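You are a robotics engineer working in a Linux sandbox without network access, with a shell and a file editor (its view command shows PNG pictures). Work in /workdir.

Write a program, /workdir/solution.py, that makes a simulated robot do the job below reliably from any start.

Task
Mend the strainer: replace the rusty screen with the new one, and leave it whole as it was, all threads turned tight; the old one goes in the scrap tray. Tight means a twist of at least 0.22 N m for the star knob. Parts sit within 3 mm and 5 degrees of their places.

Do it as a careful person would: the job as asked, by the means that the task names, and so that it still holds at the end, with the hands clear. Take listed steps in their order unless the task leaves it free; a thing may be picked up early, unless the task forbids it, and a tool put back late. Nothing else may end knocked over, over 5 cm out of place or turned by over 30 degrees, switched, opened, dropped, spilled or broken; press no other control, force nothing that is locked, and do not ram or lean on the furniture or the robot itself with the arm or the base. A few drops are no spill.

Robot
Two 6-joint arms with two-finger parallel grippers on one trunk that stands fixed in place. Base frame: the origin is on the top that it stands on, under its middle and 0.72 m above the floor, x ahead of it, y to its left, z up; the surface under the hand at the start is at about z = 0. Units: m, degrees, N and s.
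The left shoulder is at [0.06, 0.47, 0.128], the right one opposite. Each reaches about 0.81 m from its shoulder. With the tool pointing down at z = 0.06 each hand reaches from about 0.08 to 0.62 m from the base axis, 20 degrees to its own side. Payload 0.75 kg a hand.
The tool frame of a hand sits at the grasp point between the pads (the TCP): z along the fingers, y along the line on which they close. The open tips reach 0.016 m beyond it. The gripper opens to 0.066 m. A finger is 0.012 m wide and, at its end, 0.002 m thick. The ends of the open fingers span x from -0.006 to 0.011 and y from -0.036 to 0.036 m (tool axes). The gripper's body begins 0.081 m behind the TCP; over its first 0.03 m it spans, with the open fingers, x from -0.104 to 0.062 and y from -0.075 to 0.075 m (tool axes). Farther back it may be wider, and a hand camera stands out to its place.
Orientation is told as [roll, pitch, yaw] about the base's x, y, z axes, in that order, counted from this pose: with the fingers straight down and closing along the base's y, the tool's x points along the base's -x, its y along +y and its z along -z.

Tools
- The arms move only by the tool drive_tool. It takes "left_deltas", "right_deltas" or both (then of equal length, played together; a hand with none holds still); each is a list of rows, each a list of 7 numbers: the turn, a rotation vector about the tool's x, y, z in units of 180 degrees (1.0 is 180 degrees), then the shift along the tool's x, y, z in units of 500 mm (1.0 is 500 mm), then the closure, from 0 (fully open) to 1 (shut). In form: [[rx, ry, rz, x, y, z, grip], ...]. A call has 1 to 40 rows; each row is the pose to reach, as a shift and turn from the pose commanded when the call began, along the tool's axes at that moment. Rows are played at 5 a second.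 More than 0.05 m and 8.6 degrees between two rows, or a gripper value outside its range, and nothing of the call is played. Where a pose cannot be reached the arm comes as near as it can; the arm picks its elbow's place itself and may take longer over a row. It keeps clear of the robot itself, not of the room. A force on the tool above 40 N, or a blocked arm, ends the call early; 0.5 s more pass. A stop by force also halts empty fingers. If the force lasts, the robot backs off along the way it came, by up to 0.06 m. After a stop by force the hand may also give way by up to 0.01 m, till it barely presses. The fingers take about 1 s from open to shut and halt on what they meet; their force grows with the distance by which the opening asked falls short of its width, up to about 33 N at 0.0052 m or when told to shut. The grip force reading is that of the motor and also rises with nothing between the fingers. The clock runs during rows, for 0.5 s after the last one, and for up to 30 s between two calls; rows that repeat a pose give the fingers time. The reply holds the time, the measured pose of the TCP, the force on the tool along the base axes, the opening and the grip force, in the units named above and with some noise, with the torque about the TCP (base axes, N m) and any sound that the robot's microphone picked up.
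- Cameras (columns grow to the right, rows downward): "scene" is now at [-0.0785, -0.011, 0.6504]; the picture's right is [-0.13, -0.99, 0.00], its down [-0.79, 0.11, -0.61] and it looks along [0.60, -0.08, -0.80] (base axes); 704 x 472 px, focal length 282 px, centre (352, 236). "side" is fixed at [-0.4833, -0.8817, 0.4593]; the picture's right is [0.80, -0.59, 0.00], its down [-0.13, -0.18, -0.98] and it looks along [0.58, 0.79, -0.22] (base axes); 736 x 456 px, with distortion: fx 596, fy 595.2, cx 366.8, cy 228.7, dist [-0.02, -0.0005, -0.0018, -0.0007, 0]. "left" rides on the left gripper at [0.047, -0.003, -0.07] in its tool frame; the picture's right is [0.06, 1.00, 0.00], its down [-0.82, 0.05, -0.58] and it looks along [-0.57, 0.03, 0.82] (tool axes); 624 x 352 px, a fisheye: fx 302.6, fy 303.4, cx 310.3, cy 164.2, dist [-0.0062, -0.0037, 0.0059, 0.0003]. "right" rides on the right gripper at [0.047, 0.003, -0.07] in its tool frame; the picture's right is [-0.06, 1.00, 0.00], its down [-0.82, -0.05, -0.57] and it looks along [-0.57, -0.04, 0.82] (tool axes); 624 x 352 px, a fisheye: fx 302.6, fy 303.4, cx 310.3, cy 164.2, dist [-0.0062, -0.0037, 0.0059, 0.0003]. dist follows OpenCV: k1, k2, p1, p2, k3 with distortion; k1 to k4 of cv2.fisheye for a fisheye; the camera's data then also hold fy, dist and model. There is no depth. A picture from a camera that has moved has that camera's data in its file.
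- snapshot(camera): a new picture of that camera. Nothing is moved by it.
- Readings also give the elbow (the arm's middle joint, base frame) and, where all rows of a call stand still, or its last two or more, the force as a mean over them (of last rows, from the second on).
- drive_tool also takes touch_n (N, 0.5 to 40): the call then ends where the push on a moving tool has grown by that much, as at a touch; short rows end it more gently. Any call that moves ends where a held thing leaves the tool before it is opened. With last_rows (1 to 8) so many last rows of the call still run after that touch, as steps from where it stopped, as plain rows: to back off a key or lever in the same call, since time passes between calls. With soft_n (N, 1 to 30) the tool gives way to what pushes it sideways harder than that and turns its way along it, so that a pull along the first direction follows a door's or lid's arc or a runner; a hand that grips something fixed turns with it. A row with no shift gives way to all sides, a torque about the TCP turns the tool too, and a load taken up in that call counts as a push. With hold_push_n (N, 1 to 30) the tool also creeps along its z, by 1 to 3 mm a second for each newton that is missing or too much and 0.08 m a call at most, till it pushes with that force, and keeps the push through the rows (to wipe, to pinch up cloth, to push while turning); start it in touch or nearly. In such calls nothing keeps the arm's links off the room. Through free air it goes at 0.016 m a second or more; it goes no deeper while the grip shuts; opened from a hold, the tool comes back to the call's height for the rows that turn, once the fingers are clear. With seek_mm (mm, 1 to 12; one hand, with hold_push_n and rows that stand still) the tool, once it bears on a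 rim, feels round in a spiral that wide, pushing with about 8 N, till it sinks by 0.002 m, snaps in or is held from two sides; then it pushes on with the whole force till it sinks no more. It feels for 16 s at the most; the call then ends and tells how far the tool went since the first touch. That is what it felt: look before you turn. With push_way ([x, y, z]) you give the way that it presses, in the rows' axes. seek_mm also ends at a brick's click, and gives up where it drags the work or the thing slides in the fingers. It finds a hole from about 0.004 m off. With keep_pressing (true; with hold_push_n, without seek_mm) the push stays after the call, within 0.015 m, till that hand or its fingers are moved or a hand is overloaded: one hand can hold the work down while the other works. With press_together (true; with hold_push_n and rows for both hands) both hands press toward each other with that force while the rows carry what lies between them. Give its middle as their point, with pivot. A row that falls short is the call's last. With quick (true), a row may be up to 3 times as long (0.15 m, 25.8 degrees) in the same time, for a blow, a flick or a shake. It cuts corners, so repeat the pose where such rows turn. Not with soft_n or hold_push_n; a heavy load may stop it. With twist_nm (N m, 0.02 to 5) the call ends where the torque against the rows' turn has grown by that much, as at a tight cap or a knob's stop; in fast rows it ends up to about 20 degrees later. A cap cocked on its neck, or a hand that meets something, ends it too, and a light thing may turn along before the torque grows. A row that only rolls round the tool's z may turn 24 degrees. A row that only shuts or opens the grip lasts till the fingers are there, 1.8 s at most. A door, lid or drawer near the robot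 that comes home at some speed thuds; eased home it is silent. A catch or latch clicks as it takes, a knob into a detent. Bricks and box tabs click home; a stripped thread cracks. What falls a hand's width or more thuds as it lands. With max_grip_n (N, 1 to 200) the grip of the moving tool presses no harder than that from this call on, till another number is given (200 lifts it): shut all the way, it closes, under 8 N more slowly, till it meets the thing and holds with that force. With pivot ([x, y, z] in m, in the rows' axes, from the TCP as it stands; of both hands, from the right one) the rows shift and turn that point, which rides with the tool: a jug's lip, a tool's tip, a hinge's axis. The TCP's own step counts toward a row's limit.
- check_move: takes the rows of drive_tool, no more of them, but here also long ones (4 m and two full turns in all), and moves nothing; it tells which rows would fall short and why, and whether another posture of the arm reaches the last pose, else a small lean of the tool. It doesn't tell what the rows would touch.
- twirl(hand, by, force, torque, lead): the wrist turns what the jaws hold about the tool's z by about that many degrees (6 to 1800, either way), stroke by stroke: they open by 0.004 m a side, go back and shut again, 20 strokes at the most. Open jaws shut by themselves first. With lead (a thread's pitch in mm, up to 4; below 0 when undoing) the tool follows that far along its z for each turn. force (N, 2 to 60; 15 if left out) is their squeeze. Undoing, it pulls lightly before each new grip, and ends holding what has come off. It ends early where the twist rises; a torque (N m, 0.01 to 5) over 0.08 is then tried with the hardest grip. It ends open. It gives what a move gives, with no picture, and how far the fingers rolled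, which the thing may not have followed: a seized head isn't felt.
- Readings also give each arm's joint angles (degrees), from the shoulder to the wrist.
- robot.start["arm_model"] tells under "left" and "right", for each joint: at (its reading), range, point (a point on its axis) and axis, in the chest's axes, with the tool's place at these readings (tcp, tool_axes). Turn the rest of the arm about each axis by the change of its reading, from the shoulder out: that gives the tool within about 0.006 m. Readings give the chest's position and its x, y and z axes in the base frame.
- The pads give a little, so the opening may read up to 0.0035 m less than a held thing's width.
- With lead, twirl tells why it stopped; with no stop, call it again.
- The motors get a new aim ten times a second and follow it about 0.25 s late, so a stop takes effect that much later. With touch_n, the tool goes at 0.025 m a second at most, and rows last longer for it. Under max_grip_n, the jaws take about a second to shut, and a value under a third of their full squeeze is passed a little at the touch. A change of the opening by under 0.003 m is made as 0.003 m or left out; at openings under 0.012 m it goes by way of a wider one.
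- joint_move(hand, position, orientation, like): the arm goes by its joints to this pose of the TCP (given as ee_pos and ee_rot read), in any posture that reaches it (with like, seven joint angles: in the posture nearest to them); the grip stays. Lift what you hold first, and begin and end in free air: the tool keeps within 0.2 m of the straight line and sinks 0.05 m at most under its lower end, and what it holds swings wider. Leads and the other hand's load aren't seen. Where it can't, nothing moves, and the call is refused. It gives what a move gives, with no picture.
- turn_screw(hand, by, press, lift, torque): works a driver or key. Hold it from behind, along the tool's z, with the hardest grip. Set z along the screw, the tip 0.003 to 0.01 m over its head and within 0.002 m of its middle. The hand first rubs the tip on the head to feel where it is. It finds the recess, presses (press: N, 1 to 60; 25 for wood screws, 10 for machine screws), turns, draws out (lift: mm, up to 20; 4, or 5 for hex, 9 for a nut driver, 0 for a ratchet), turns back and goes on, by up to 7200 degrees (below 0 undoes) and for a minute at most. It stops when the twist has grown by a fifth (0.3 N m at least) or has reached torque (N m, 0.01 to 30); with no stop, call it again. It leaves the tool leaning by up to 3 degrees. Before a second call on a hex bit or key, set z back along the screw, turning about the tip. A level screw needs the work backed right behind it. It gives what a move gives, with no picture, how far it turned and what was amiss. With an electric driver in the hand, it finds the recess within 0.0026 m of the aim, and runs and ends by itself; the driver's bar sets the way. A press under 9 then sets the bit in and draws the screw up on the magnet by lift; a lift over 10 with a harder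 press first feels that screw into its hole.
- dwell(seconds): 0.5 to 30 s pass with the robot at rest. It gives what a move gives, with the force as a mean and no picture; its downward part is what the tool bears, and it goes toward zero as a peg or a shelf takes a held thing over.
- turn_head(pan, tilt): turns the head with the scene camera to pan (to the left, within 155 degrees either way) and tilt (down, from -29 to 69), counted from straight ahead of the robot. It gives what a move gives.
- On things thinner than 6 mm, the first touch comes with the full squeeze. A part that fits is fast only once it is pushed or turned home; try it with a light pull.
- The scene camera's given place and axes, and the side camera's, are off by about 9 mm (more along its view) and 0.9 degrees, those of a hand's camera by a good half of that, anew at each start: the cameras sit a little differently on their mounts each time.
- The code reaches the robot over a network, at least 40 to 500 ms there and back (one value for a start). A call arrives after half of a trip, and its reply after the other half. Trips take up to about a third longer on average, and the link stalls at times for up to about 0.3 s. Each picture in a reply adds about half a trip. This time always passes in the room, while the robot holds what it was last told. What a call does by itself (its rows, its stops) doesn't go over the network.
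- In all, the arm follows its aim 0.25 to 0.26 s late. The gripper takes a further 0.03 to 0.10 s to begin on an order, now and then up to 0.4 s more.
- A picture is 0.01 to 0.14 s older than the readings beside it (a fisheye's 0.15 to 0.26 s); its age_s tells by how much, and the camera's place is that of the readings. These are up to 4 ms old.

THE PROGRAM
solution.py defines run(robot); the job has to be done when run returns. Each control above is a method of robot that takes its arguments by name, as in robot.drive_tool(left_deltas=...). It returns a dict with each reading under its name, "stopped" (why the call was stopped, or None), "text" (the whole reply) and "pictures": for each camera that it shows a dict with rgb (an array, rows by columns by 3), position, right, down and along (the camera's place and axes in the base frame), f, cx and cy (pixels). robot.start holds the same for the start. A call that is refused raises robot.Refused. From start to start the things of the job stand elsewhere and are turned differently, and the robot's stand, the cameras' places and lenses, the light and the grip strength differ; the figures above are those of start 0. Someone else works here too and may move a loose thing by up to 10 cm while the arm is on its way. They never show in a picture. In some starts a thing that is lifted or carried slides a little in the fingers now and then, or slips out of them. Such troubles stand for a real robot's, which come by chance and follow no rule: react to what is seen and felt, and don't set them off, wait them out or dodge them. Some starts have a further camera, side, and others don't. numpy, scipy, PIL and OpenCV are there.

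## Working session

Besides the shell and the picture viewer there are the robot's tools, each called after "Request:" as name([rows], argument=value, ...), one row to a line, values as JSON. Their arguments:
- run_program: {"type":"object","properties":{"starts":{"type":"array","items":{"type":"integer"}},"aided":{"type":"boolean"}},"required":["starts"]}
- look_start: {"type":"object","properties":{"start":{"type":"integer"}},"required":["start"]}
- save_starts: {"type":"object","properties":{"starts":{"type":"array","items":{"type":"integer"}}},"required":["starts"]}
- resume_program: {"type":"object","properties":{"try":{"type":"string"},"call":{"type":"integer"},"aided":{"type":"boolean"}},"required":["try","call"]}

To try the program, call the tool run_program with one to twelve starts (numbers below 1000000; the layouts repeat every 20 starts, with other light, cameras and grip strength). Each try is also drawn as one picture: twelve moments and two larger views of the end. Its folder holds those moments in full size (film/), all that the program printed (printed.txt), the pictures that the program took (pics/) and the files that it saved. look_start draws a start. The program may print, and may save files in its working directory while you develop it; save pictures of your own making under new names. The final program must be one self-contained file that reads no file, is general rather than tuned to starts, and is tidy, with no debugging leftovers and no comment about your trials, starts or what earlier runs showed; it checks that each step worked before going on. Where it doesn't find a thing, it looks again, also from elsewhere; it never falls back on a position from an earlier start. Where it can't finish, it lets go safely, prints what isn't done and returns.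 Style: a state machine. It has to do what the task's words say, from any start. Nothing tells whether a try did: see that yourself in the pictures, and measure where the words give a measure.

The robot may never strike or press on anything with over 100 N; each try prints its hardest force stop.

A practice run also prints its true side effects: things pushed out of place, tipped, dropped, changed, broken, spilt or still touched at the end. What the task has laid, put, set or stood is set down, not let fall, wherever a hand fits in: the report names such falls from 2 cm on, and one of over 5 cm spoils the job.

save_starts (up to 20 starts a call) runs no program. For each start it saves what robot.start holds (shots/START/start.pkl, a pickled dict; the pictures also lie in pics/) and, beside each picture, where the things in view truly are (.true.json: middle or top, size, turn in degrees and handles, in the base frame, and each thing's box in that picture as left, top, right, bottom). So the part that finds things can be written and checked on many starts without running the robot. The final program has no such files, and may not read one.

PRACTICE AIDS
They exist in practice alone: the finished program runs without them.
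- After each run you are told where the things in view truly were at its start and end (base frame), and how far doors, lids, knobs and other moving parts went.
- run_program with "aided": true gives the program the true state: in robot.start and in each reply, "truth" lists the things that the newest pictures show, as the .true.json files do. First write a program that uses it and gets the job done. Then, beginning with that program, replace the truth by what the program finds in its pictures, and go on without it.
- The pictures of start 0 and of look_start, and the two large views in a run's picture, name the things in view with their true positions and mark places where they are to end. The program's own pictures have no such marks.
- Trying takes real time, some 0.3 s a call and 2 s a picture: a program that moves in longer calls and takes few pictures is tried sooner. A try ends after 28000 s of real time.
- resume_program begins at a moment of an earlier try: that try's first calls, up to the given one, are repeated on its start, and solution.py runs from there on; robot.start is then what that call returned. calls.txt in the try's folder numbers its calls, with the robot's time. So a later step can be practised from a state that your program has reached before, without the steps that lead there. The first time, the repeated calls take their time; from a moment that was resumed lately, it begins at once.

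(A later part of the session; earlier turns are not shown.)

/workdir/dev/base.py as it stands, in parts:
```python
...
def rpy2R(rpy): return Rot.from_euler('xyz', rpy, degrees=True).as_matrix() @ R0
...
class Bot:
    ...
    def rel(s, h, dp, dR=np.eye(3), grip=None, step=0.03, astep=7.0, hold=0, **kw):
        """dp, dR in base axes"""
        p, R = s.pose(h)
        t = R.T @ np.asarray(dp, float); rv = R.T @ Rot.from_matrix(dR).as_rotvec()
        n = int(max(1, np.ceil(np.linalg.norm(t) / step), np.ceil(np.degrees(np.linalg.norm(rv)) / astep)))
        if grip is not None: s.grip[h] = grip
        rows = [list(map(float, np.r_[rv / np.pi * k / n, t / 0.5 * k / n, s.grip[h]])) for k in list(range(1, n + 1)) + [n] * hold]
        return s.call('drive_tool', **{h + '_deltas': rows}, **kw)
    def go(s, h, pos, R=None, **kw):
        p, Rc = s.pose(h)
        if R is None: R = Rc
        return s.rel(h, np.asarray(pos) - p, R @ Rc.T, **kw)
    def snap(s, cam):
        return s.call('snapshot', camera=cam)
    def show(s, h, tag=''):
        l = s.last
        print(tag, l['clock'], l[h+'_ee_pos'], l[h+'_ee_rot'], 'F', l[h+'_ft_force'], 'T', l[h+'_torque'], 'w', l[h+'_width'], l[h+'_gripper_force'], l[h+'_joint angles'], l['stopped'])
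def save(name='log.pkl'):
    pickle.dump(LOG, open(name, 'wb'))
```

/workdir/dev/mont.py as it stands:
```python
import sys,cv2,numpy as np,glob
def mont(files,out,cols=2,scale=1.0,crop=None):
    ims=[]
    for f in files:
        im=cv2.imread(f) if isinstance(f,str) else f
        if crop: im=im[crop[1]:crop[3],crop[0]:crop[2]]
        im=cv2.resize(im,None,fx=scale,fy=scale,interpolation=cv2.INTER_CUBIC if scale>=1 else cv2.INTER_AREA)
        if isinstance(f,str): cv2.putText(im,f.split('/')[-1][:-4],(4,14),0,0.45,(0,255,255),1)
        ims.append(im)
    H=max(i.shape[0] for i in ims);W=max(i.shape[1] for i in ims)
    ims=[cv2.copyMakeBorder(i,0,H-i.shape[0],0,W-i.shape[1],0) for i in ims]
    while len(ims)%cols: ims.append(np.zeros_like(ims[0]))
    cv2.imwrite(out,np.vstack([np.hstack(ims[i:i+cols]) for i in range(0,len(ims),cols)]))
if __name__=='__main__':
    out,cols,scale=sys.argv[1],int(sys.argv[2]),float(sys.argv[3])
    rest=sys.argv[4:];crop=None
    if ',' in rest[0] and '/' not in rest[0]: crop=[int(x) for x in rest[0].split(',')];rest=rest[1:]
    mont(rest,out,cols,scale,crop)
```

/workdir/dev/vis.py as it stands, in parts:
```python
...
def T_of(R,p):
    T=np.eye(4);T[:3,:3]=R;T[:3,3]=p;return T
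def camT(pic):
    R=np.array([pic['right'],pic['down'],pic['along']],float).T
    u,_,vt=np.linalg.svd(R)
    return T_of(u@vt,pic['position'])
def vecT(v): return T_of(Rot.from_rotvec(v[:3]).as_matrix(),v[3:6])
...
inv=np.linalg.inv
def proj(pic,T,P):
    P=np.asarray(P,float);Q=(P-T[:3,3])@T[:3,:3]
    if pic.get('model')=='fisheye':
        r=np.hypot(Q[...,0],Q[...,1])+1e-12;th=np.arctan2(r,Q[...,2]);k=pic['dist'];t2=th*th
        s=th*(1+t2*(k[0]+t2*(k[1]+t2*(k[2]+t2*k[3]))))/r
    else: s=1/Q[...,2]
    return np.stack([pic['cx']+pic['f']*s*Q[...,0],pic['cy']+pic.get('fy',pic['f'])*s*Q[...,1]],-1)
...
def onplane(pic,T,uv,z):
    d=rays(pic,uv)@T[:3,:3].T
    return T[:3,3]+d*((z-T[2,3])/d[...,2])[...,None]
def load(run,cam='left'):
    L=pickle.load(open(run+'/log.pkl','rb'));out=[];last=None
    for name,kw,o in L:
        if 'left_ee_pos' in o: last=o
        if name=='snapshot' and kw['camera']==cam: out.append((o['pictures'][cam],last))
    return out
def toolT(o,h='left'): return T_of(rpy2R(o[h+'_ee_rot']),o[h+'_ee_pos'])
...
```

```bash
cd /workdir; cat $(ls -d runs/* | tail -1)/printed.txt | sed 's/w 0.066.* \(\[[^]]*\]\) None/\1/'
```

```text
arr 3.3 [0.1909, 0.1453, 0.1982] [1.0, -0.3, 0.0] F [-3.2, 8.4, -3.7] T [0.23, 0.11, -0.02] [68.4, -0.9, 0.0, 96.9, -0.6, 84.9, 68.4]
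dw 4.7 [0.1902, 0.1438, 0.1981] [0.9, -0.4, -0.1] F [-1.3, 6.1, -0.9] T [0.19, 0.16, -0.04] [68.6, -0.8, 0.0, 96.7, -0.6, 84.8, 68.5]
dw 6.1 [0.1903, 0.1435, 0.1983] [0.9, -0.4, -0.1] F [-2.0, 5.4, -1.2] T [0.19, 0.13, -0.03] [68.6, -0.8, 0.0, 96.7, -0.6, 84.8, 68.5]
dw 7.9 [0.1902, 0.1433, 0.1985] [0.8, -0.4, -0.1] F [-1.6, 4.9, -1.3] T [0.18, 0.12, -0.06] [68.6, -0.8, 0.0, 96.6, -0.6, 84.8, 68.6]
dw 10.8 [0.1902, 0.1429, 0.1986] [0.8, -0.4, -0.1] F [-1.8, 4.1, -0.6] T [0.13, 0.07, -0.03] [68.7, -0.7, 0.0, 96.6, -0.6, 84.7, 68.6]
dw 15.7 [0.1903, 0.1423, 0.1987] [0.7, -0.5, -0.1] F [-0.6, 2.8, -0.1] T [0.11, 0.09, -0.03] [68.7, -0.7, 0.0, 96.5, -0.7, 84.7, 68.6]
ax1 1 16.8 [0.1903, 0.1423, 0.1986] [0.7, -0.5, -0.1] F [0.6, -0.3, 0.9] T [0.06, 0.07, 0.0] [68.7, -0.7, 0.0, 96.5, -0.7, 84.7, 68.6]
ax1 1 17.9 [0.1902, 0.1429, 0.1975] [0.9, -0.4, -0.1] F [1.1, -6.0, 3.5] T [0.14, 0.09, 0.05] [68.7, -0.7, 0.0, 96.7, -0.7, 84.7, 68.6]
ax1 1 18.9 [0.1898, 0.1436, 0.1965] [1.1, -0.3, -0.1] F [1.9, -6.3, 4.7] T [0.14, 0.13, 0.02] [68.7, -0.7, 0.0, 96.9, -0.7, 84.7, 68.6]
ax1 1 20.0 [0.1898, 0.1456, 0.194] [1.5, -0.2, 0.0] F [2.1, -8.3, 4.0] T [0.25, 0.1, 0.02] [68.6, -0.7, 0.0, 97.4, -0.7, 84.6, 68.6]
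ax1 1 21.0 [0.1902, 0.1472, 0.1921] [1.7, -0.1, 0.0] F [3.8, -9.7, 2.6] T [0.18, 0.1, 0.0] [68.4, -0.7, 0.0, 97.8, -0.7, 84.5, 68.4]
ax1 1 22.1 [0.19, 0.1498, 0.1909] [2.0, 0.0, 0.0] F [2.9, -9.9, 3.2] T [0.24, 0.08, 0.06] [68.3, -1.0, 0.0, 98.3, -0.7, 84.5, 68.3]
ax1 1 23.1 [0.1905, 0.1518, 0.1909] [2.0, 0.0, 0.0] F [3.6, -10.1, 3.9] T [0.25, 0.14, 0.03] [68.1, -1.3, 0.0, 98.7, -0.7, 84.4, 68.1]
dw 24.9 [0.1906, 0.1522, 0.1908] [2.0, 0.0, 0.0] F [3.6, -9.5, 2.8] T [0.18, 0.09, 0.04] [68.0, -1.4, 0.0, 98.8, -0.7, 84.4, 68.1]
ax1 -1 26.0 [0.1905, 0.1527, 0.1908] [1.9, 0.0, 0.0] F [1.8, -3.8, 0.6] T [0.2, 0.13, 0.01] [68.0, -1.4, 0.0, 98.8, -0.7, 84.4, 68.1]
ax1 -1 27.1 [0.1903, 0.1525, 0.1911] [1.9, 0.0, 0.0] F [-0.3, 3.0, -4.6] T [0.07, 0.03, -0.05] [68.1, -1.4, 0.0, 98.8, -0.7, 84.4, 68.1]
ax1 -1 28.1 [0.1903, 0.1505, 0.1929] [1.6, -0.1, -0.1] F [-1.2, 5.5, -4.6] T [-0.04, -0.02, 0.03] [68.2, -1.4, 0.0, 98.5, -0.7, 84.4, 68.2]
ax1 -1 29.2 [0.1899, 0.1492, 0.1943] [1.3, -0.3, -0.1] F [-2.7, 6.8, -4.3] T [-0.1, 0.01, 0.0] [68.4, -1.4, 0.0, 98.2, -0.7, 84.4, 68.3]
ax1 -1 30.3 [0.1901, 0.1463, 0.1976] [0.7, -0.5, -0.1] F [-3.3, 8.2, -4.5] T [-0.23, -0.09, -0.03] [68.5, -1.4, 0.0, 97.5, -0.7, 84.4, 68.4]
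ax1 -1 31.4 [0.1902, 0.1448, 0.1983] [0.6, -0.5, -0.1] F [-2.5, 9.3, -4.6] T [-0.25, -0.09, -0.02] [68.6, -1.2, 0.0, 97.2, -0.7, 84.4, 68.5]
ax1 -1 32.4 [0.1898, 0.1428, 0.1984] [0.6, -0.5, -0.1] F [-1.7, 9.4, -5.1] T [-0.27, -0.08, -0.04] [68.7, -0.9, 0.0, 96.8, -0.7, 84.5, 68.7]
dw 34.3 [0.1898, 0.1424, 0.1987] [0.6, -0.6, -0.1] F [-1.8, 8.4, -4.6] T [-0.26, -0.07, -0.01] [68.8, -0.8, 0.0, 96.7, -0.7, 84.5, 68.7]
ax0 1 35.4 [0.1901, 0.1421, 0.1987] [0.6, -0.5, -0.1] F [-3.5, 8.7, -4.1] T [-0.21, -0.1, -0.01] [68.8, -0.8, 0.0, 96.6, -0.7, 84.5, 68.7]
ax0 1 36.5 [0.1914, 0.1418, 0.1983] [0.7, -0.5, 0.0] F [-3.7, 7.3, -4.1] T [-0.16, -0.05, 0.04] [68.6, -0.6, 0.0, 96.4, -0.7, 84.6, 68.6]
ax0 1 37.5 [0.1938, 0.1413, 0.1989] [0.6, -0.5, 0.0] F [-3.8, 8.1, -4.5] T [-0.27, -0.08, 0.02] [68.3, -0.4, 0.0, 96.1, -0.7, 84.7, 68.3]
ax0 1 38.6 [0.1952, 0.1415, 0.1985] [0.7, -0.5, 0.0] F [-4.3, 8.9, -4.8] T [-0.18, -0.07, -0.01] [68.0, -0.2, 0.0, 96.0, -0.7, 84.7, 68.0]
ax0 1 39.8 [0.1975, 0.1415, 0.1987] [0.6, -0.5, 0.0] F [-4.3, 9.0, -4.8] T [-0.23, -0.04, 0.01] [67.7, -0.1, 0.0, 95.8, -0.7, 84.7, 67.7]
ax0 1 40.8 [0.1993, 0.1414, 0.1984] [0.7, -0.5, 0.0] F [-3.5, 8.2, -4.9] T [-0.18, -0.02, -0.01] [67.4, 0.1, 0.0, 95.6, -0.7, 84.7, 67.4]
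ax0 1 41.9 [0.2015, 0.1418, 0.1985] [0.7, -0.5, 0.0] F [-3.1, 7.7, -2.9] T [-0.13, -0.05, 0.02] [67.1, 0.1, 0.0, 95.5, -0.7, 84.8, 67.1]
dw 43.8 [0.2021, 0.1416, 0.1983] [0.7, -0.5, 0.0] F [-4.0, 7.3, -3.3] T [-0.12, -0.05, 0.0] [67.0, 0.2, 0.0, 95.4, -0.7, 84.8, 67.0]
ax0 -1 44.9 [0.2022, 0.1415, 0.1985] [0.7, -0.5, 0.0] F [-1.1, 3.6, -0.5] T [-0.03, -0.01, -0.01] [67.0, 0.3, 0.0, 95.4, -0.7, 84.8, 67.0]
ax0 -1 46.0 [0.2014, 0.1408, 0.1986] [0.7, -0.5, 0.0] F [-1.1, 3.7, -0.5] T [-0.2, -0.09, -0.01] [67.2, 0.3, 0.0, 95.4, -0.7, 84.8, 67.1]
ax0 -1 47.1 [0.1995, 0.1402, 0.1985] [0.7, -0.5, 0.0] F [1.3, -0.3, 1.2] T [0.0, 0.03, -0.06] [67.5, 0.3, 0.0, 95.4, -0.7, 84.8, 67.5]
ax0 -1 48.1 [0.1971, 0.1393, 0.1983] [0.7, -0.5, -0.1] F [2.5, -2.5, 2.7] T [0.01, 0.01, -0.01] [67.9, 0.3, 0.0, 95.4, -0.7, 84.8, 67.8]
ax0 -1 49.2 [0.1954, 0.1389, 0.1982] [0.7, -0.5, -0.1] F [1.5, -3.0, 1.9] T [-0.12, 0.0, -0.02] [68.2, 0.3, 0.0, 95.4, -0.7, 84.8, 68.1]
ax0 -1 50.3 [0.1939, 0.1385, 0.1979] [0.8, -0.5, -0.1] F [3.1, -6.2, 2.6] T [-0.01, -0.05, -0.02] [68.4, 0.3, 0.0, 95.5, -0.7, 84.8, 68.3]
ax0 -1 51.4 [0.192, 0.1389, 0.1967] [1.0, -0.4, -0.1] F [2.4, -5.5, 2.9] T [0.05, 0.05, 0.01] [68.6, 0.3, 0.0, 95.8, -0.7, 84.8, 68.6]
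dw 53.2 [0.1916, 0.139, 0.1964] [1.1, -0.4, -0.1] F [1.8, -5.4, 2.1] T [0.06, 0.07, 0.02] [68.7, 0.2, 0.0, 95.8, -0.7, 84.8, 68.7]
ax2 1 54.3 [0.1915, 0.1391, 0.1963] [1.1, -0.4, -0.1] F [0.9, -1.2, -1.1] T [-0.23, -0.08, -0.02] [68.7, 0.2, 0.0, 95.9, -0.7, 84.8, 68.7]
ax2 1 55.5 [0.1907, 0.1404, 0.1966] [1.5, -0.2, -0.1] F [0.0, 2.5, -5.0] T [-0.27, -0.07, 0.01] [68.8, 0.2, 0.0, 95.9, -0.7, 85.2, 68.7]
ax2 1 56.6 [0.1901, 0.1411, 0.1973] [1.6, -0.2, -0.1] F [-1.3, 4.4, -5.5] T [-0.23, -0.07, -0.04] [68.8, 0.2, 0.0, 95.8, -0.7, 85.5, 68.8]
ax2 1 57.6 [0.1899, 0.1413, 0.1982] [1.8, -0.1, -0.1] F [-0.7, 3.0, -5.7] T [-0.26, -0.11, -0.02] [68.8, 0.2, 0.0, 95.6, -0.7, 85.8, 68.8]
ax2 1 58.7 [0.19, 0.1412, 0.2001] [1.8, -0.1, -0.1] F [-1.7, 2.8, -5.8] T [-0.26, -0.12, -0.03] [68.8, 0.2, 0.0, 95.2, -0.7, 86.3, 68.8]
ax2 1 59.7 [0.19, 0.1409, 0.2025] [1.7, -0.1, -0.1] F [-1.2, 4.2, -4.3] T [-0.21, -0.05, 0.0] [68.8, 0.2, 0.0, 94.8, -0.7, 86.7, 68.8]
ax2 1 60.8 [0.1899, 0.1412, 0.2042] [1.8, -0.1, -0.1] F [-0.7, 3.1, -5.7] T [-0.24, -0.1, -0.02] [68.8, 0.2, 0.0, 94.4, -0.7, 87.1, 68.8]
dw 62.6 [0.19, 0.1408, 0.2049] [1.7, -0.1, -0.1] F [-0.2, 2.9, -4.9] T [-0.25, -0.07, -0.03] [68.9, 0.1, 0.0, 94.3, -0.7, 87.1, 68.8]
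ax2 -1 63.7 [0.19, 0.1407, 0.2053] [1.6, -0.2, -0.1] F [0.2, -1.4, -1.4] T [0.09, 0.04, 0.0] [68.9, 0.1, 0.0, 94.3, -0.7, 87.1, 68.8]
ax2 -1 64.8 [0.1903, 0.1398, 0.2053] [1.3, -0.3, -0.1] F [2.1, -6.4, 4.0] T [0.23, 0.12, -0.03] [68.9, 0.1, 0.0, 94.3, -0.7, 86.8, 68.8]
ax2 -1 65.8 [0.1903, 0.1397, 0.2039] [1.3, -0.3, -0.1] F [2.9, -5.8, 3.6] T [0.27, 0.13, -0.01] [68.9, 0.1, 0.0, 94.6, -0.7, 86.4, 68.8]
ax2 -1 66.9 [0.1902, 0.1397, 0.2022] [1.2, -0.3, -0.1] F [3.0, -6.0, 4.7] T [0.26, 0.12, -0.01] [68.9, 0.1, 0.0, 94.9, -0.7, 86.1, 68.8]
ax2 -1 67.9 [0.1903, 0.1396, 0.2007] [1.2, -0.3, -0.1] F [3.4, -6.1, 4.9] T [0.27, 0.09, -0.05] [68.9, 0.1, 0.0, 95.2, -0.7, 85.7, 68.8]
ax2 -1 69.0 [0.1902, 0.1394, 0.1987] [1.1, -0.4, -0.1] F [2.5, -5.1, 3.8] T [0.24, 0.1, -0.01] [68.9, 0.1, 0.0, 95.6, -0.7, 85.3, 68.8]
ax2 -1 70.2 [0.1903, 0.1391, 0.1982] [0.9, -0.4, -0.1] F [1.6, -5.1, 3.9] T [0.27, 0.1, -0.01] [68.9, 0.0, 0.0, 95.7, -0.7, 85.0, 68.8]
dw 72.1 [0.1902, 0.1393, 0.1978] [1.0, -0.4, -0.1] F [2.2, -3.6, 2.9] T [0.25, 0.1, -0.02] [68.9, 0.0, 0.0, 95.8, -0.7, 84.9, 68.8]
zero 74.2 [0.1901, 0.1394, 0.1973] [1.0, -0.4, -0.1] F [1.8, -3.8, 3.5] T [0.14, 0.09, 0.04] [68.9, 0.0, 0.0, 95.9, -0.7, 84.9, 68.8]
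zero 76.2 [0.19, 0.1396, 0.1971] [1.1, -0.4, -0.1] F [0.3, -2.9, 1.4] T [0.14, 0.07, 0.0] [68.9, 0.0, 0.0, 95.9, -0.7, 84.9, 68.8]
left hand would fall short: row 1 (row 1: the arm is stretched; short by 0.105 m and 0.0 degrees; no clear posture reaches the last pose from here)
every row is in reach dict_keys(['stopped', 'text', 'every row is in reach', 'pictures'])
```

```bash
cd /workdir; cat > dev/kin.py <<'EOF'
from vis import *
class Kin:
    def __init__(s, start, h):
        m = start['arm_model'][h]; idx = [0, 1, 3, 4, 5, 6]; s.idx = idx
        C = T_of(np.array(start['chest axes']).T, start['chest position'])
        s.at = np.radians(np.array(m['at'])[idx]); s.range = np.radians(np.array(m['range'])[idx])
        a = np.array(m['axis'])[idx] @ C[:3, :3].T
        s.axis = a / np.linalg.norm(a, axis=1, keepdims=True)
        s.point = np.array(m['point'])[idx] @ C[:3, :3].T + C[:3, 3]
        u, _, vt = np.linalg.svd(np.array(m['tool_axes']).T)
        s.home = C @ T_of(u @ vt, m['tcp'])
    def fk(s, q, full=False):
        T = np.eye(4); A = []; P = []
        Rs = Rot.from_rotvec(s.axis * (q - s.at)[:, None]).as_matrix()
        for a, p, R in zip(s.axis, s.point, Rs):
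            A.append(T[:3, :3] @ a); P.append(T[:3, :3] @ p + T[:3, 3])
            T = T @ T_of(R, p - R @ p)
        T = T @ s.home
        A = np.array(A); P = np.array(P)
        J = np.vstack([np.cross(A, T[:3, 3] - P).T, A.T])
        return (T, J, P) if full else (T, J)
    def ik(s, T, q):
        q = np.array(q, float)
        for _ in range(30):
            C, J = s.fk(q)
            e = np.r_[T[:3, 3] - C[:3, 3], Rot.from_matrix(T[:3, :3] @ C[:3, :3].T).as_rotvec()]
            if np.abs(e).max() < 1e-6: break
            d = np.linalg.solve(J.T @ J + 1e-6 * np.eye(6), J.T @ e)
            q += d * min(1, 0.4 / np.abs(d).max())
        return q
    def q(s, o, h): return np.radians(np.array(o[h + '_joint angles'])[s.idx])
EOF
cat > dev/t2.py <<'EOF'
from kin import *
np.set_printoptions(precision=3,suppress=True,linewidth=200)
st=pickle.load(open('../shots/7/start.pkl','rb'));k=Kin(st,'left');h='left'
X=[];Y=[]
for run in ('002_start7','003_start7'):
  L=pickle.load(open(f'../runs/{run}/log.pkl','rb'))
  C=k.home.copy()
  for name,kw,o in L:
    if name=='drive_tool':
        r=np.array(kw['left_deltas'][-1]);C=C@T_of(Rot.from_rotvec(r[:3]*np.pi).as_matrix(),r[3:6]*0.5)
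    if 'left_ee_pos' not in o: continue
    q=k.ik(toolT(o),k.q(o,h));qc=k.ik(C,q);T,J=k.fk(q)
    tau=J.T@np.r_[o['left_ft_force'],o['left_torque']]
    X.append(np.degrees(qc-q));Y.append(tau)
    if len(X)%4==0:print(np.degrees(q-k.q(o,h)),np.degrees(qc-q),tau)
X=np.array(X);Y=np.array(Y)
for j in range(6):
    A=np.c_[X[:,j],np.ones(len(X))];c=np.linalg.lstsq(A,Y[:,j],rcond=None)[0];print(j,c,np.std(A@c-Y[:,j]),X[:,j].min(),X[:,j].max())
EOF
cd dev; python3 t2.py
```

```text
[ 0.044 -0.008  0.01   0.078  0.078  0.021] [-0.573 -1.586  0.222  0.956 -0.144 -0.537] [ 0.277  0.058 -3.193  0.124 -1.968  0.012]
[-0.003 -0.012  0.022  0.029 -0.084 -0.074] [ 0.006  0.753 -1.041  0.381  0.485 -0.255] [-0.191  0.362  2.614 -0.127  1.156 -0.03 ]
[ 0.011 -0.017 -0.03  -0.001 -0.014  0.032] [ 0.097  0.283 -0.717  0.668 -0.345 -0.016] [-0.039  0.92   3.422  0.003  2.039 -0.022]
[-0.029 -0.001 -0.064 -0.019  0.084 -0.007] [-0.163  0.068 -0.383  0.686 -0.242 -0.178] [ 0.086  0.042  1.354  0.054  1.039 -0.031]
[-0.001  0.097 -0.075  0.065  0.012  0.026] [-0.551 -1.073  0.571  0.702 -0.372 -0.57 ] [ 0.177 -1.025 -2.732  0.163 -1.117  0.016]
[ 0.032  0.067 -0.035  0.     0.044  0.072] [-0.483 -1.821  0.369  0.767 -0.363 -0.615] [ 0.141 -0.384 -3.405  0.111 -1.829  0.024]
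[ 0.011  0.064 -0.107  0.056  0.011 -0.056] [-0.185 -0.685 -0.589  0.711 -0.132 -0.21 ] [-0.363  1.183  2.614 -0.172  1.041  0.031]
[ 0.049  0.048 -0.048  0.061 -0.003 -0.025] [-0.241  0.218 -0.607  0.706  0.054 -0.259] [-0.623  0.856  3.396 -0.33   1.585 -0.036]
[-0.064  0.074 -0.07   0.059 -0.013 -0.04 ] [-0.624  0.112 -0.375  0.708 -0.067 -0.74 ] [0.146 0.684 3.106 0.145 1.498 0.024]
[-0.014  0.103 -0.027  0.012 -0.006  0.014] [-0.65   0.17  -0.51   0.753 -0.068 -0.771] [-0.091  0.313  2.625 -0.013  1.514  0.022]
[-0.021  0.035 -0.086  0.015  0.026  0.006] [-0.163 -0.405  0.172  0.751 -0.18  -0.282] [-0.327 -0.364 -0.522 -0.197 -0.142 -0.06 ]
[ 0.076 -0.023 -0.067  0.008 -0.005  0.007] [-0.168 -0.911  0.412  0.76  -0.245 -0.191] [-0.079 -0.558 -2.178 -0.026 -1.125  0.008]
[ 0.049 -0.034 -0.04  -0.02   0.012 -0.022] [-0.354 -0.916 -0.627  0.787  0.166 -0.374] [-0.104  1.389  2.428 -0.046  0.645 -0.037]
[ 0.062 -0.039  0.046  0.002 -0.046 -0.03 ] [-0.384 -1.047 -0.683  0.765  0.13  -0.381] [-0.152  1.516  2.114 -0.086  0.334 -0.016]
[-0.009  0.003 -0.035 -0.003  0.055  0.006] [-0.401 -0.895  0.234  0.77  -0.402 -0.405] [-0.193 -0.49  -2.21  -0.11  -0.977 -0.015]
[-0.003  0.037  0.032  0.047 -0.055  0.022] [-0.39  -0.679  0.423  0.72  -0.396 -0.407] [ 0.144 -0.725 -2.092  0.053 -0.768 -0.014]
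0 [-0.751 -0.321] 0.20370843107603104 -0.8300480134827385 0.09674740287747097
1 [0.18  0.305] 0.7667852926767942 -1.8208242514951727 0.75326378859
2 [-4.721 -0.429] 1.0160400872341309 -1.0411227103353198 0.7546521892114926
3 [ 0.161 -0.127] 0.14076591025275403 0.27996632223970175 1.212832186266889
4 [2.752 0.461] 1.0748249613934504 -0.6138058690337771 0.48473798209990443
5 [-0.063 -0.032] 0.02353304252221866 -1.2444474897025624 0.022262115156281344
```

```bash
cd /workdir; cat > dev/e3.py <<'EOF'
def run(robot):
    b = Bot(robot)
    try:
        h = 'left'
        S = np.array([0.2, 0.0, 0.0])
        b.go('right', [0.3, -0.4, 0.3], rpy2R([0, 0, 0]))
        b.go(h, [0.2, 0.05, 0.25], rpy2R([0, 0, 0]))
        V = []
        for yaw in (0, -30, -60, -90, -120, -150, -180, -210):
            V.append(([0, 0.056, 0.165], [0, 0, yaw]))
        for yaw in (-180, -135, -90, -45, 0):
            V.append(([0, 0, 0.165], [0, 0, yaw]))
        for yaw in (0, -45, -90, -135, -180):
            V.append(([0, -0.056, 0.165], [0, 0, yaw]))
        V += [([0.04,0,0.17],[0,0,-180]),([0.06,0.03,0.13],[0,-10,-180]),([0.07,0.07,0.13],[0,0,-135]),([0.0,0.08,0.2],[0,0,-90]),([0.0,0.13,0.14],[0,0,-90]),([0.0,0.14,0.08],[0,-20,-90]),
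              ([-0.05,0.1,0.14],[0,0,-50]),([-0.04,0.03,0.17],[0,0,-20]),([0.0,0.0,0.22],[0,0,0]),([0.03,0.0,0.2],[0,0,0]),([0.03,0.0,0.2],[0,15,0]),([0.03,0.03,0.2],[15,0,0]),([0.03,0.0,0.2],[-15,0,0]),([0.0,0.05,0.3],[0,0,-60])]
        for pos, rpy in V:
            b.go(h, S + pos, rpy2R(rpy), hold=4); b.show(h, str(pos))
            b.snap('left')
        for g in (0.25,0.5,0.75,1.0):
            b.rel(h,[0,0,0],grip=g,hold=4); b.show(h,'g'); b.snap('left')
        b.snap('scene')
    finally:
        save()
EOF
cat dev/base.py dev/e3.py > solution.py
```

```text
(no output)
```

Request:
run_program(starts=[8])

```text
start 8: the program ran to its end; ended at 102 s after 75 calls; force stops 0; side effects: none; picture: runs/004_start8/film.png
truly, at the start (base frame, m): new screen middle [0.232, 0.284, 0.034], turned 98.0 degrees; strainer cover middle [0.2, 0.0, 0.075], turned -90.0 degrees; clamp bar middle [0.2, 0.0, 0.1], turned -90.0 degrees; star knob middle [0.2, 0.056, 0.118], turned -90.0 degrees; star knob middle [0.2, -0.056, 0.118], turned -90.0 degrees; scrap tray top [0.29, -0.225, 0.004], turned -90.0 degrees; scrap tray middle [0.29, -0.225, 0.015], turned -90.0 degrees; leaflet middle [0.494, 0.037, 0.133], turned -93.0 degrees; burner cap middle [0.16, -0.36, 0.009], turned -102.0 degrees
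truly, at the end (base frame, m): new screen middle [0.232, 0.284, 0.034], turned 98.0 degrees; strainer cover middle [0.2, 0.0, 0.075], turned -90.0 degrees; clamp bar middle [0.2, 0.0, 0.1], turned -90.0 degrees; star knob middle [0.2, 0.056, 0.118], turned -90.0 degrees; star knob middle [0.2, -0.056, 0.118], turned -90.0 degrees; scrap tray top [0.29, -0.225, 0.004], turned -90.0 degrees; burner cap middle [0.16, -0.36, 0.009], turned -102.0 degrees; scrap tray middle [0.29, -0.225, 0.015], turned -90.0 degrees; leaflet middle [0.494, 0.037, 0.133], turned -93.0 degrees
 0.0, 81.9, 0.5, 78.6, -73.5] None
[0.0, 0.08, 0.2] 66.5 [0.1982, 0.0807, 0.1977] [0.5, 0.2, -89.8] F [2.7, -2.5, -3.3] T [-0.22, -0.01, -0.04] w 0.066 0.2 [70.7, 10.6, 0.0, 82.2, -0.5, 87.3, -19.1] None
[0.0, 0.13, 0.14] 68.8 [0.2003, 0.1281, 0.1452] [0.1, -0.1, -89.9] F [3.9, -10.1, 1.7] T [0.2, 0.01, -0.01] w 0.066 0.0 [67.8, 3.9, 0.0, 101.3, -0.1, 74.7, -22.2] None
[0.0, 0.14, 0.08] 71.2 [0.1986, 0.1394, 0.0812] [-0.2, -20.5, -89.9] F [4.3, -8.5, -0.4] T [0.23, 0.07, -0.04] w 0.066 0.0 [61.9, -3.1, 0.0, 125.9, 15.1, 40.1, -38.3] None
[-0.05, 0.1, 0.14] 74.3 [0.152, 0.1035, 0.1471] [0.0, -1.4, -50.0] F [-2.2, 8.0, -2.6] T [-0.2, -0.01, 0.0] w 0.066 0.1 [76.2, 4.6, 0.0, 100.0, -0.7, 74.2, 26.4] None
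[-0.04, 0.03, 0.17] 77.0 [0.1598, 0.0296, 0.1684] [0.1, 0.2, -20.1] F [-2.2, 11.6, -3.7] T [-0.18, -0.03, -0.05] w 0.066 0.0 [77.2, 18.8, 0.0, 75.9, 0.1, 85.5, 57.1] None
[0.0, 0.0, 0.22] 79.4 [0.1986, -0.0013, 0.2202] [-0.1, -0.1, -0.2] F [-4.6, 14.4, -7.4] T [-0.18, -0.04, -0.03] w 0.066 0.1 [73.6, 28.7, 0.0, 50.3, 0.0, 100.9, 73.3] None
[0.03, 0.0, 0.2] 81.6 [0.2316, -0.0003, 0.2046] [-0.2, 0.1, 0.3] F [1.4, -1.5, 4.5] T [0.2, 0.05, 0.01] w 0.066 0.0 [69.9, 30.5, 0.0, 50.3, 0.2, 99.1, 70.2] None
[0.03, 0.0, 0.2] 83.9 [0.2288, 0.0005, 0.196] [0.5, 14.9, 0.1] F [-6.5, 12.8, -4.6] T [0.01, -0.08, 0.04] w 0.066 0.0 [64.9, 36.1, 0.0, 43.6, 13.9, 106.8, 68.2] None
[0.03, 0.03, 0.2] 86.2 [0.2298, 0.0292, 0.1994] [14.9, 0.4, 0.1] F [-4.2, 12.7, -5.1] T [-0.19, 0.0, -0.07] w 0.066 0.1 [70.8, 36.7, 0.0, 41.9, -4.9, 115.6, 69.3] None
[0.03, 0.0, 0.2] 88.9 [0.2311, -0.0019, 0.1848] [-13.3, 0.5, 0.0] F [3.4, -10.3, 1.4] T [0.18, 0.01, -0.02] w 0.066 0.0 [68.0, 20.3, 0.0, 71.6, 5.6, 76.0, 67.2] None
[0.0, 0.05, 0.3] 92.5 [0.198, 0.0563, 0.3102] [-0.4, -1.4, -59.7] F [-1.5, 10.2, -8.3] T [-0.18, -0.01, -0.01] w 0.066 0.1 [71.5, 19.4, 0.0, 47.4, 0.2, 111.9, 11.8] None
g 94.6 [0.1983, 0.0563, 0.3103] [-0.1, -1.5, -59.9] F [-1.0, 0.6, 0.0] T [0.12, 0.1, -0.01] w 0.05 0.0 [71.6, 19.4, 0.0, 47.3, -0.3, 111.9, 11.5] None
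g 96.7 [0.1982, 0.0562, 0.3105] [-0.1, -1.5, -59.9] F [-2.2, 8.0, -6.5] T [-0.16, -0.06, -0.01] w 0.033 0.1 [71.6, 19.4, 0.0, 47.3, -0.3, 111.9, 11.5] None
g 98.8 [0.1981, 0.0563, 0.3107] [-0.1, -1.6, -60.0] F [-2.1, 7.2, -7.4] T [-0.16, -0.02, -0.03] w 0.016 0.0 [71.6, 19.4, 0.0, 47.2, -0.3, 111.9, 11.5] None
g 101.0 [0.1981, 0.0562, 0.3107] [-0.1, -1.6, -60.0] F [0.0, 0.5, 0.6] T [0.08, 0.01, -0.02] w 0.0 25.5 [71.6, 19.4, 0.0, 47.1, -0.3, 111.9, 11.5] None
```

```bash
cd /workdir; F=($(ls runs/004_start8/pics/*left.png | tail -n +2)); echo ${#F[@]}; python3 dev/mont.py view/a.png 3 1.3 140,0,490,250 ${F[4]} ${F[6]} ${F[8]} ${F[14]} ${F[15]} ${F[18]} ${F[19]} ${F[20]} ${F[23]} ${F[24]} ${F[27]} ${F[28]}
```

```text
36
```

View /workdir/view/a.png

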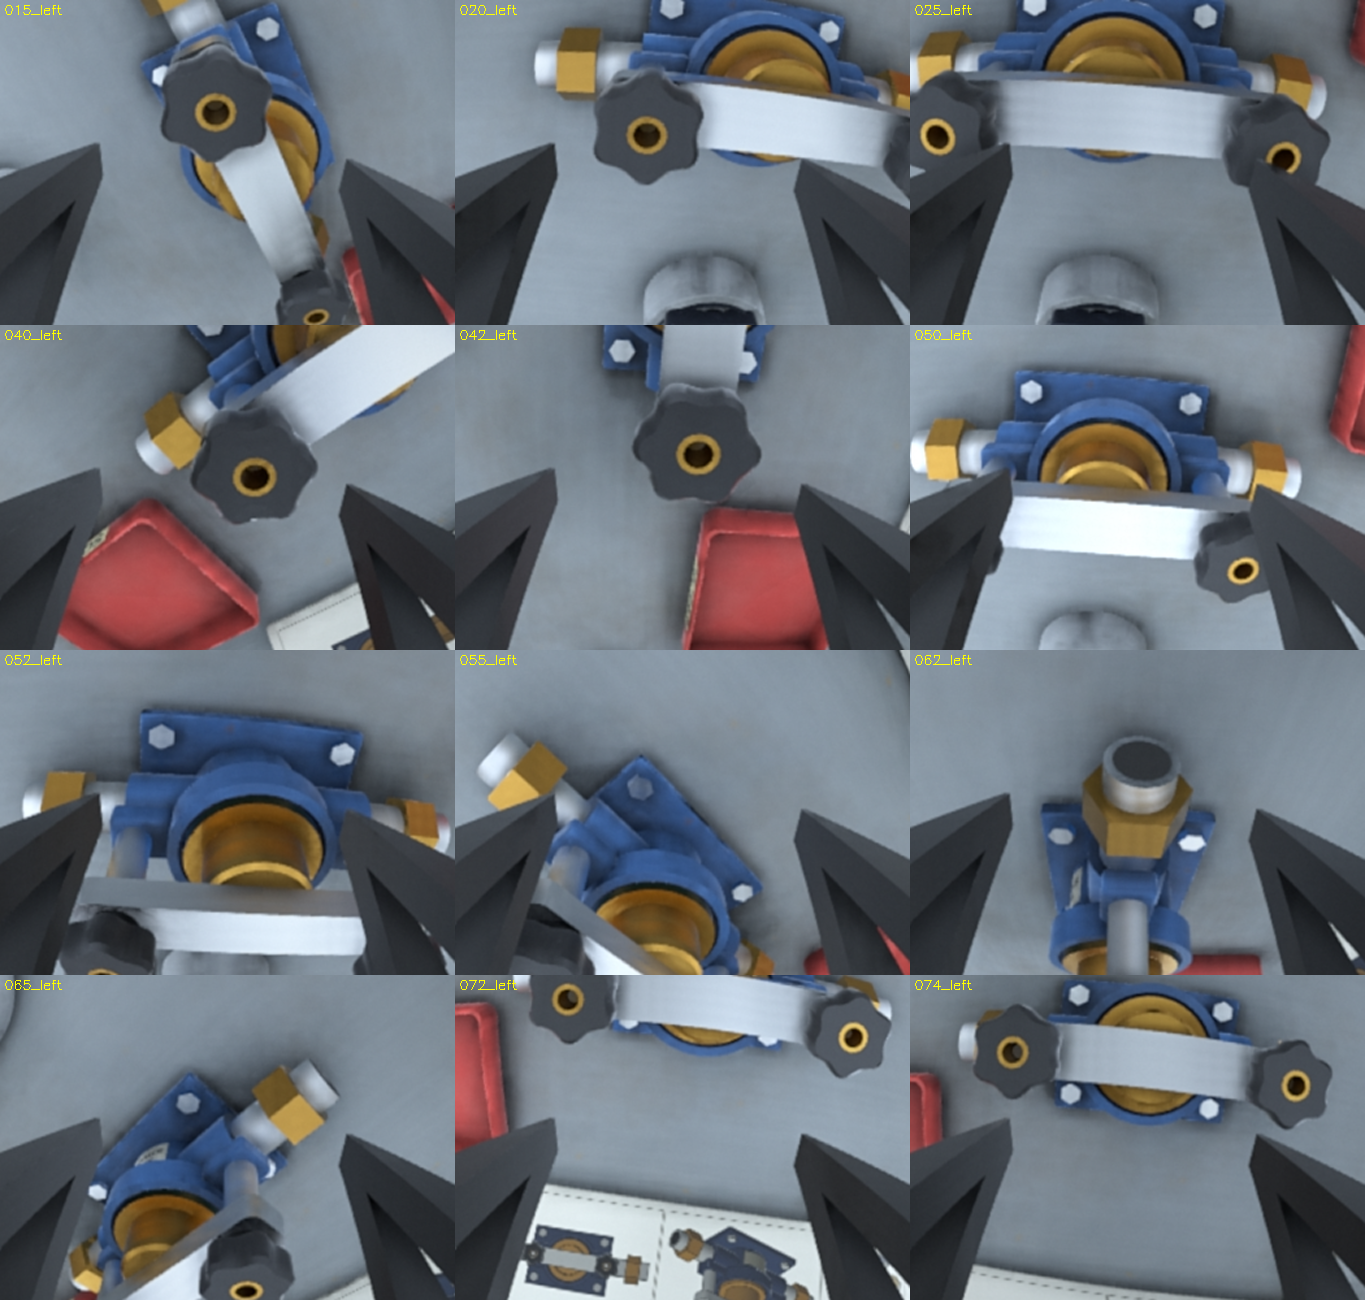

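```bash
cd /workdir; cat > dev/t3.py <<'EOF'
from kin import *
from mont import mont
np.set_printoptions(precision=2,suppress=True,linewidth=200)
D=load('../runs/004_start8')[:32]
S=np.array([0.2,0,0])
def holes(mask,amin,amax):
    cs,hier=cv2.findContours(mask.astype(np.uint8),cv2.RETR_CCOMP,cv2.CHAIN_APPROX_NONE);out=[]
    for c,hh in zip(cs,hier[0]):
        a=cv2.contourArea(c)
        if hh[3]>=0 and amin<a<amax:
            m=cv2.moments(c);out.append((np.array([m['m10'],m['m01']])/m['m00'],a,c,cs[hh[3]]))
    return out
obs=[]
for i,(pic,o) in enumerate(D):
    im=cv2.resize(pic['rgb'],None,fx=3,fy=3,interpolation=cv2.INTER_CUBIC).astype(float)+5
    r,g,b=im.transpose(2,0,1)
    blue=(b-r)/(b+r)>0.25;brass=(r-b)/(b+r)>0.12
    T=camT(pic)
    for c,a,cc,par in holes(blue&(b>50),300,6000):
        if a/cv2.contourArea(cv2.convexHull(cc))<0.9: continue
        u=(c-1)/3;P=onplane(pic,T,u,0.01)-S
        if 0.02<np.hypot(*P[:2])<0.09 and im[int(c[1]),int(c[0]),0]>80: obs.append((i,(P[0]>0)*2+(P[1]>0),u));
    for c,a,cc,par in holes(brass,150,6000):
        if cv2.contourArea(par)>4.5*a or cv2.contourArea(par)/cv2.contourArea(cv2.convexHull(par))<0.93: continue
        m=cv2.moments(par);u=(np.array([m['m10'],m['m01']])/m['m00']-1)/3;P=onplane(pic,T,u,0.13)-S
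        if abs(P[0])<0.02 and abs(abs(P[1])-0.056)<0.02: obs.append((i,4+(P[1]>0),u))
print(len(obs),np.bincount([o[0] for o in obs]))
def pts(p): return S+np.array([[-p[0],-p[1],p[2]],[-p[0],p[1],p[2]],[p[0],-p[1],p[2]],[p[0],p[1],p[2]],[0,-0.056,0.13],[0,0.056,0.13]])
st=pickle.load(open('../shots/8/start.pkl','rb'));k=Kin(st,'left')
M=inv(toolT(st))@camT(st['pictures']['left'])
Q=[k.ik(camT(p)@inv(M),k.q(o,'left')) for p,o in D]
def model(x,i,mode):
    q=Q[i]
    return k.fk(q+x[9:15])[0]@M@vecT(x[3:9]) if mode==0 else k.fk(q+x[9:15])[0]@vecT(x[15+6*i:21+6*i])@M@vecT(x[3:9])
for mode in (0,1):
    def res(x):
        P=pts(x);Ts=[model(x,i,mode) for i in range(len(D))]
        r=[proj(D[i][0],Ts[i],P[j])-u for i,j,u in obs]
        return np.r_[np.concatenate(r),x[3:6]/0.01*.3,x[6:9]/0.005*.3,x[9:15]/0.05*.3,(x[15:].reshape(-1,6)/[.01,.01,.01,.002,.002,.002]).ravel()*.3]
    x=np.r_[0.03,0.04,0.01,np.zeros(12+6*len(D)*mode)] if mode==0 else np.r_[x,np.zeros(6*len(D))]
    r=least_squares(res,x,loss='soft_l1',x_scale='jac',max_nfev=30);x=r.x;e=r.fun[:2*len(obs)]
    print(mode,x[:3]*1000,np.degrees(x[3:6]),x[6:9]*1000,np.degrees(x[9:15]),np.sqrt(np.mean(e**2)),np.median(abs(e)))
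for i in range(len(D)):
    T=model(x,i,1)@inv(M@vecT(x[3:9]));R=camT(D[i][0])@inv(M)
    print(i,sum(o[0]==i for o in obs),(T[:3,3]-R[:3,3])*1000,np.degrees(Rot.from_matrix(T[:3,:3]@R[:3,:3].T).as_rotvec()),np.degrees(Q[i]).round())
pickle.dump([model(x,i,1) for i in range(len(D))],open('poses8.pkl','wb'))
EOF
cd dev; time python3 t3.py
```

```text
27 [0 0 1 1 1 0 1 1 1 1 1 1 1 0 0 0 0 0 2 2 1 2 3 1 2 2 0 0 2]
0 [33.87 47.87  6.29] [0.05 0.51 0.26] [-3.09  0.54 -8.91] [ 1.07  0.98  0.28 -1.04 -2.62  2.81] 8.133721444175142 0.3194978137234017
1 [33.39 47.71  5.66] [-0.03  0.15 -0.03] [-1.   -2.91 -3.66] [ 1.27  0.1   0.76 -1.31 -2.74  3.04] 7.444189240959158 0.012465691592140615
0 0 [-3.08 -7.74 -4.71] [-1.43 -1.82  1.54] [72. 18. 80. -0. 83. 71.]
1 0 [-2.92 -7.74 -4.64] [-1.41 -1.79  1.57] [71. 16. 82.  0. 83. 41.]
2 1 [-2.95 -8.23 -4.49] [-1.54 -1.77  1.58] [71. 16. 81. -0. 83. 12.]
3 1 [-3.15 -7.95 -4.52] [-1.46 -1.71  1.59] [ 71.  16.  81.   0.  83. -19.]
4 1 [-3.21 -8.22 -4.47] [-1.53 -1.69  1.57] [ 71.  16.  81.  -0.  83. -49.]
5 0 [-2.98 -7.88 -4.49] [-1.45 -1.73  1.58] [ 71.  15.  81.  -0.  83. -79.]
6 1 [-3.11 -8.22 -4.34] [-1.56 -1.72  1.54] [  71.   15.   81.   -0.   83. -108.]
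7 1 [-3.35 -8.32 -4.61] [-1.54 -1.66  1.57] [  71.   15.   81.    0.   83. -139.]
8 1 [-3.84 -8.62 -4.7 ] [-1.54 -1.81  1.71] [  73.   27.   64.    0.   89. -107.]
9 1 [-3.99 -8.48 -4.67] [-1.52 -1.78  1.72] [ 74.  27.  63.  -0.  89. -61.]
10 1 [-5.54 -6.48 -5.78] [-1.01 -1.39  1.75] [ 74.  28.  63.  -0.  90. -17.]
11 1 [-3.91 -8.4  -4.71] [-1.49 -1.81  1.73] [73. 28. 63. -0. 90. 28.]
12 1 [-4.13 -8.7  -4.83] [-1.56 -1.76  1.72] [73. 28. 63.  0. 89. 73.]
13 0 [-5.4  -9.51 -4.74] [-1.54 -1.67  2.03] [ 75.  44.  33.   0. 103.  75.]
14 0 [-5.43 -9.35 -4.86] [-1.53 -1.72  1.98] [ 75.  44.  35.   0. 102.  30.]
15 0 [-5.47 -9.35 -4.81] [-1.55 -1.7   1.98] [ 75.  44.  35.  -0. 102. -15.]
16 0 [-5.49 -9.34 -4.76] [-1.55 -1.67  1.98] [ 75.  44.  35.  -0. 101. -60.]
17 0 [-5.47 -9.47 -4.68] [-1.56 -1.64  2.02] [  75.   44.   34.    0.  102. -105.]
18 2 [-3.57 -8.85 -4.45] [-1.25 -1.88  2.01] [  69.   31.   57.    0.   92. -111.]
19 2 [-2.26 -7.88 -5.68] [-0.53 -2.08  2.07] [  62.   30.   66.    9.   88. -119.]
20 1 [-2.43 -8.28 -4.43] [-1.16 -1.9   1.51] [ 62.  20.  82.   1.  78. -73.]
21 2 [-2.16 -8.7  -5.84] [-1.57 -1.75  1.76] [ 71.  11.  82.  -1.  87. -19.]
22 3 [-2.4  -6.4  -2.34] [-1.45 -2.08  0.51] [ 68.   4. 101.  -0.  75. -22.]
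23 1 [-1.2  -4.63 -2.26] [-1.03 -1.05  1.48] [ 62.  -3. 126.  15.  40. -38.]
24 2 [-2.58 -5.02 -4.93] [-1.24 -1.54  1.41] [ 76.   5. 100.  -1.  74.  26.]
25 2 [-3.85 -8.12 -4.64] [-1.78 -1.67  1.94] [77. 19. 76.  0. 85. 57.]
26 0 [-4.03 -9.28 -4.64] [-1.5  -1.71  1.98] [ 74.  29.  50.   0. 101.  73.]
27 0 [-3.66 -9.43 -4.69] [-1.38 -1.8   1.95] [70. 30. 50.  0. 99. 70.]
28 2 [-2.91 -9.16 -6.72] [-0.37 -2.09  2.59] [ 65.  36.  44.  14. 107.  68.]
29 0 [-3.15 -9.41 -5.94] [-1.38 -2.61  1.67] [ 71.  37.  42.  -5. 116.  69.]
30 0 [-3.79 -8.23 -3.73] [-1.27 -1.18  1.87] [68. 20. 72.  6. 76. 67.]
31 0 [ -2.46 -10.04  -4.15] [-1.48 -1.62  2.26] [ 71.  19.  47.   0. 112.  12.]
real	0m7.980s
user	0m8.722s
sys	0m0.427s
```

```bash
cd /workdir; cat > dev/t4.py <<'EOF'
from kin import *
from mont import mont
D=load('../runs/004_start8')[:32]
ims=[]
for i in (6,19,28):
    im=D[i][0]['rgb'][0:200,170:470]
    f=cv2.GaussianBlur(im.astype(np.float32),(0,0),0.7)+5
    r,g,b=f.transpose(2,0,1)
    c=(b-r)/(b+r)
    ims+= [im[:,:,::-1].copy(),cv2.applyColorMap(np.clip(128+c*200,0,255).astype(np.uint8),cv2.COLORMAP_JET)]
    print(np.percentile(c,[1,10,50,90,99]))
mont(ims,'../view/a.png',2,2)
EOF
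cd dev; python3 t4.py
```

```text
[-0.47791241 -0.07733169  0.0855284   0.2391706   0.39369534]
[-0.64011011 -0.3598302   0.08591595  0.38940851  0.42162785]
[-0.44538621  0.04164007  0.08296202  0.10201103  0.35236508]
```

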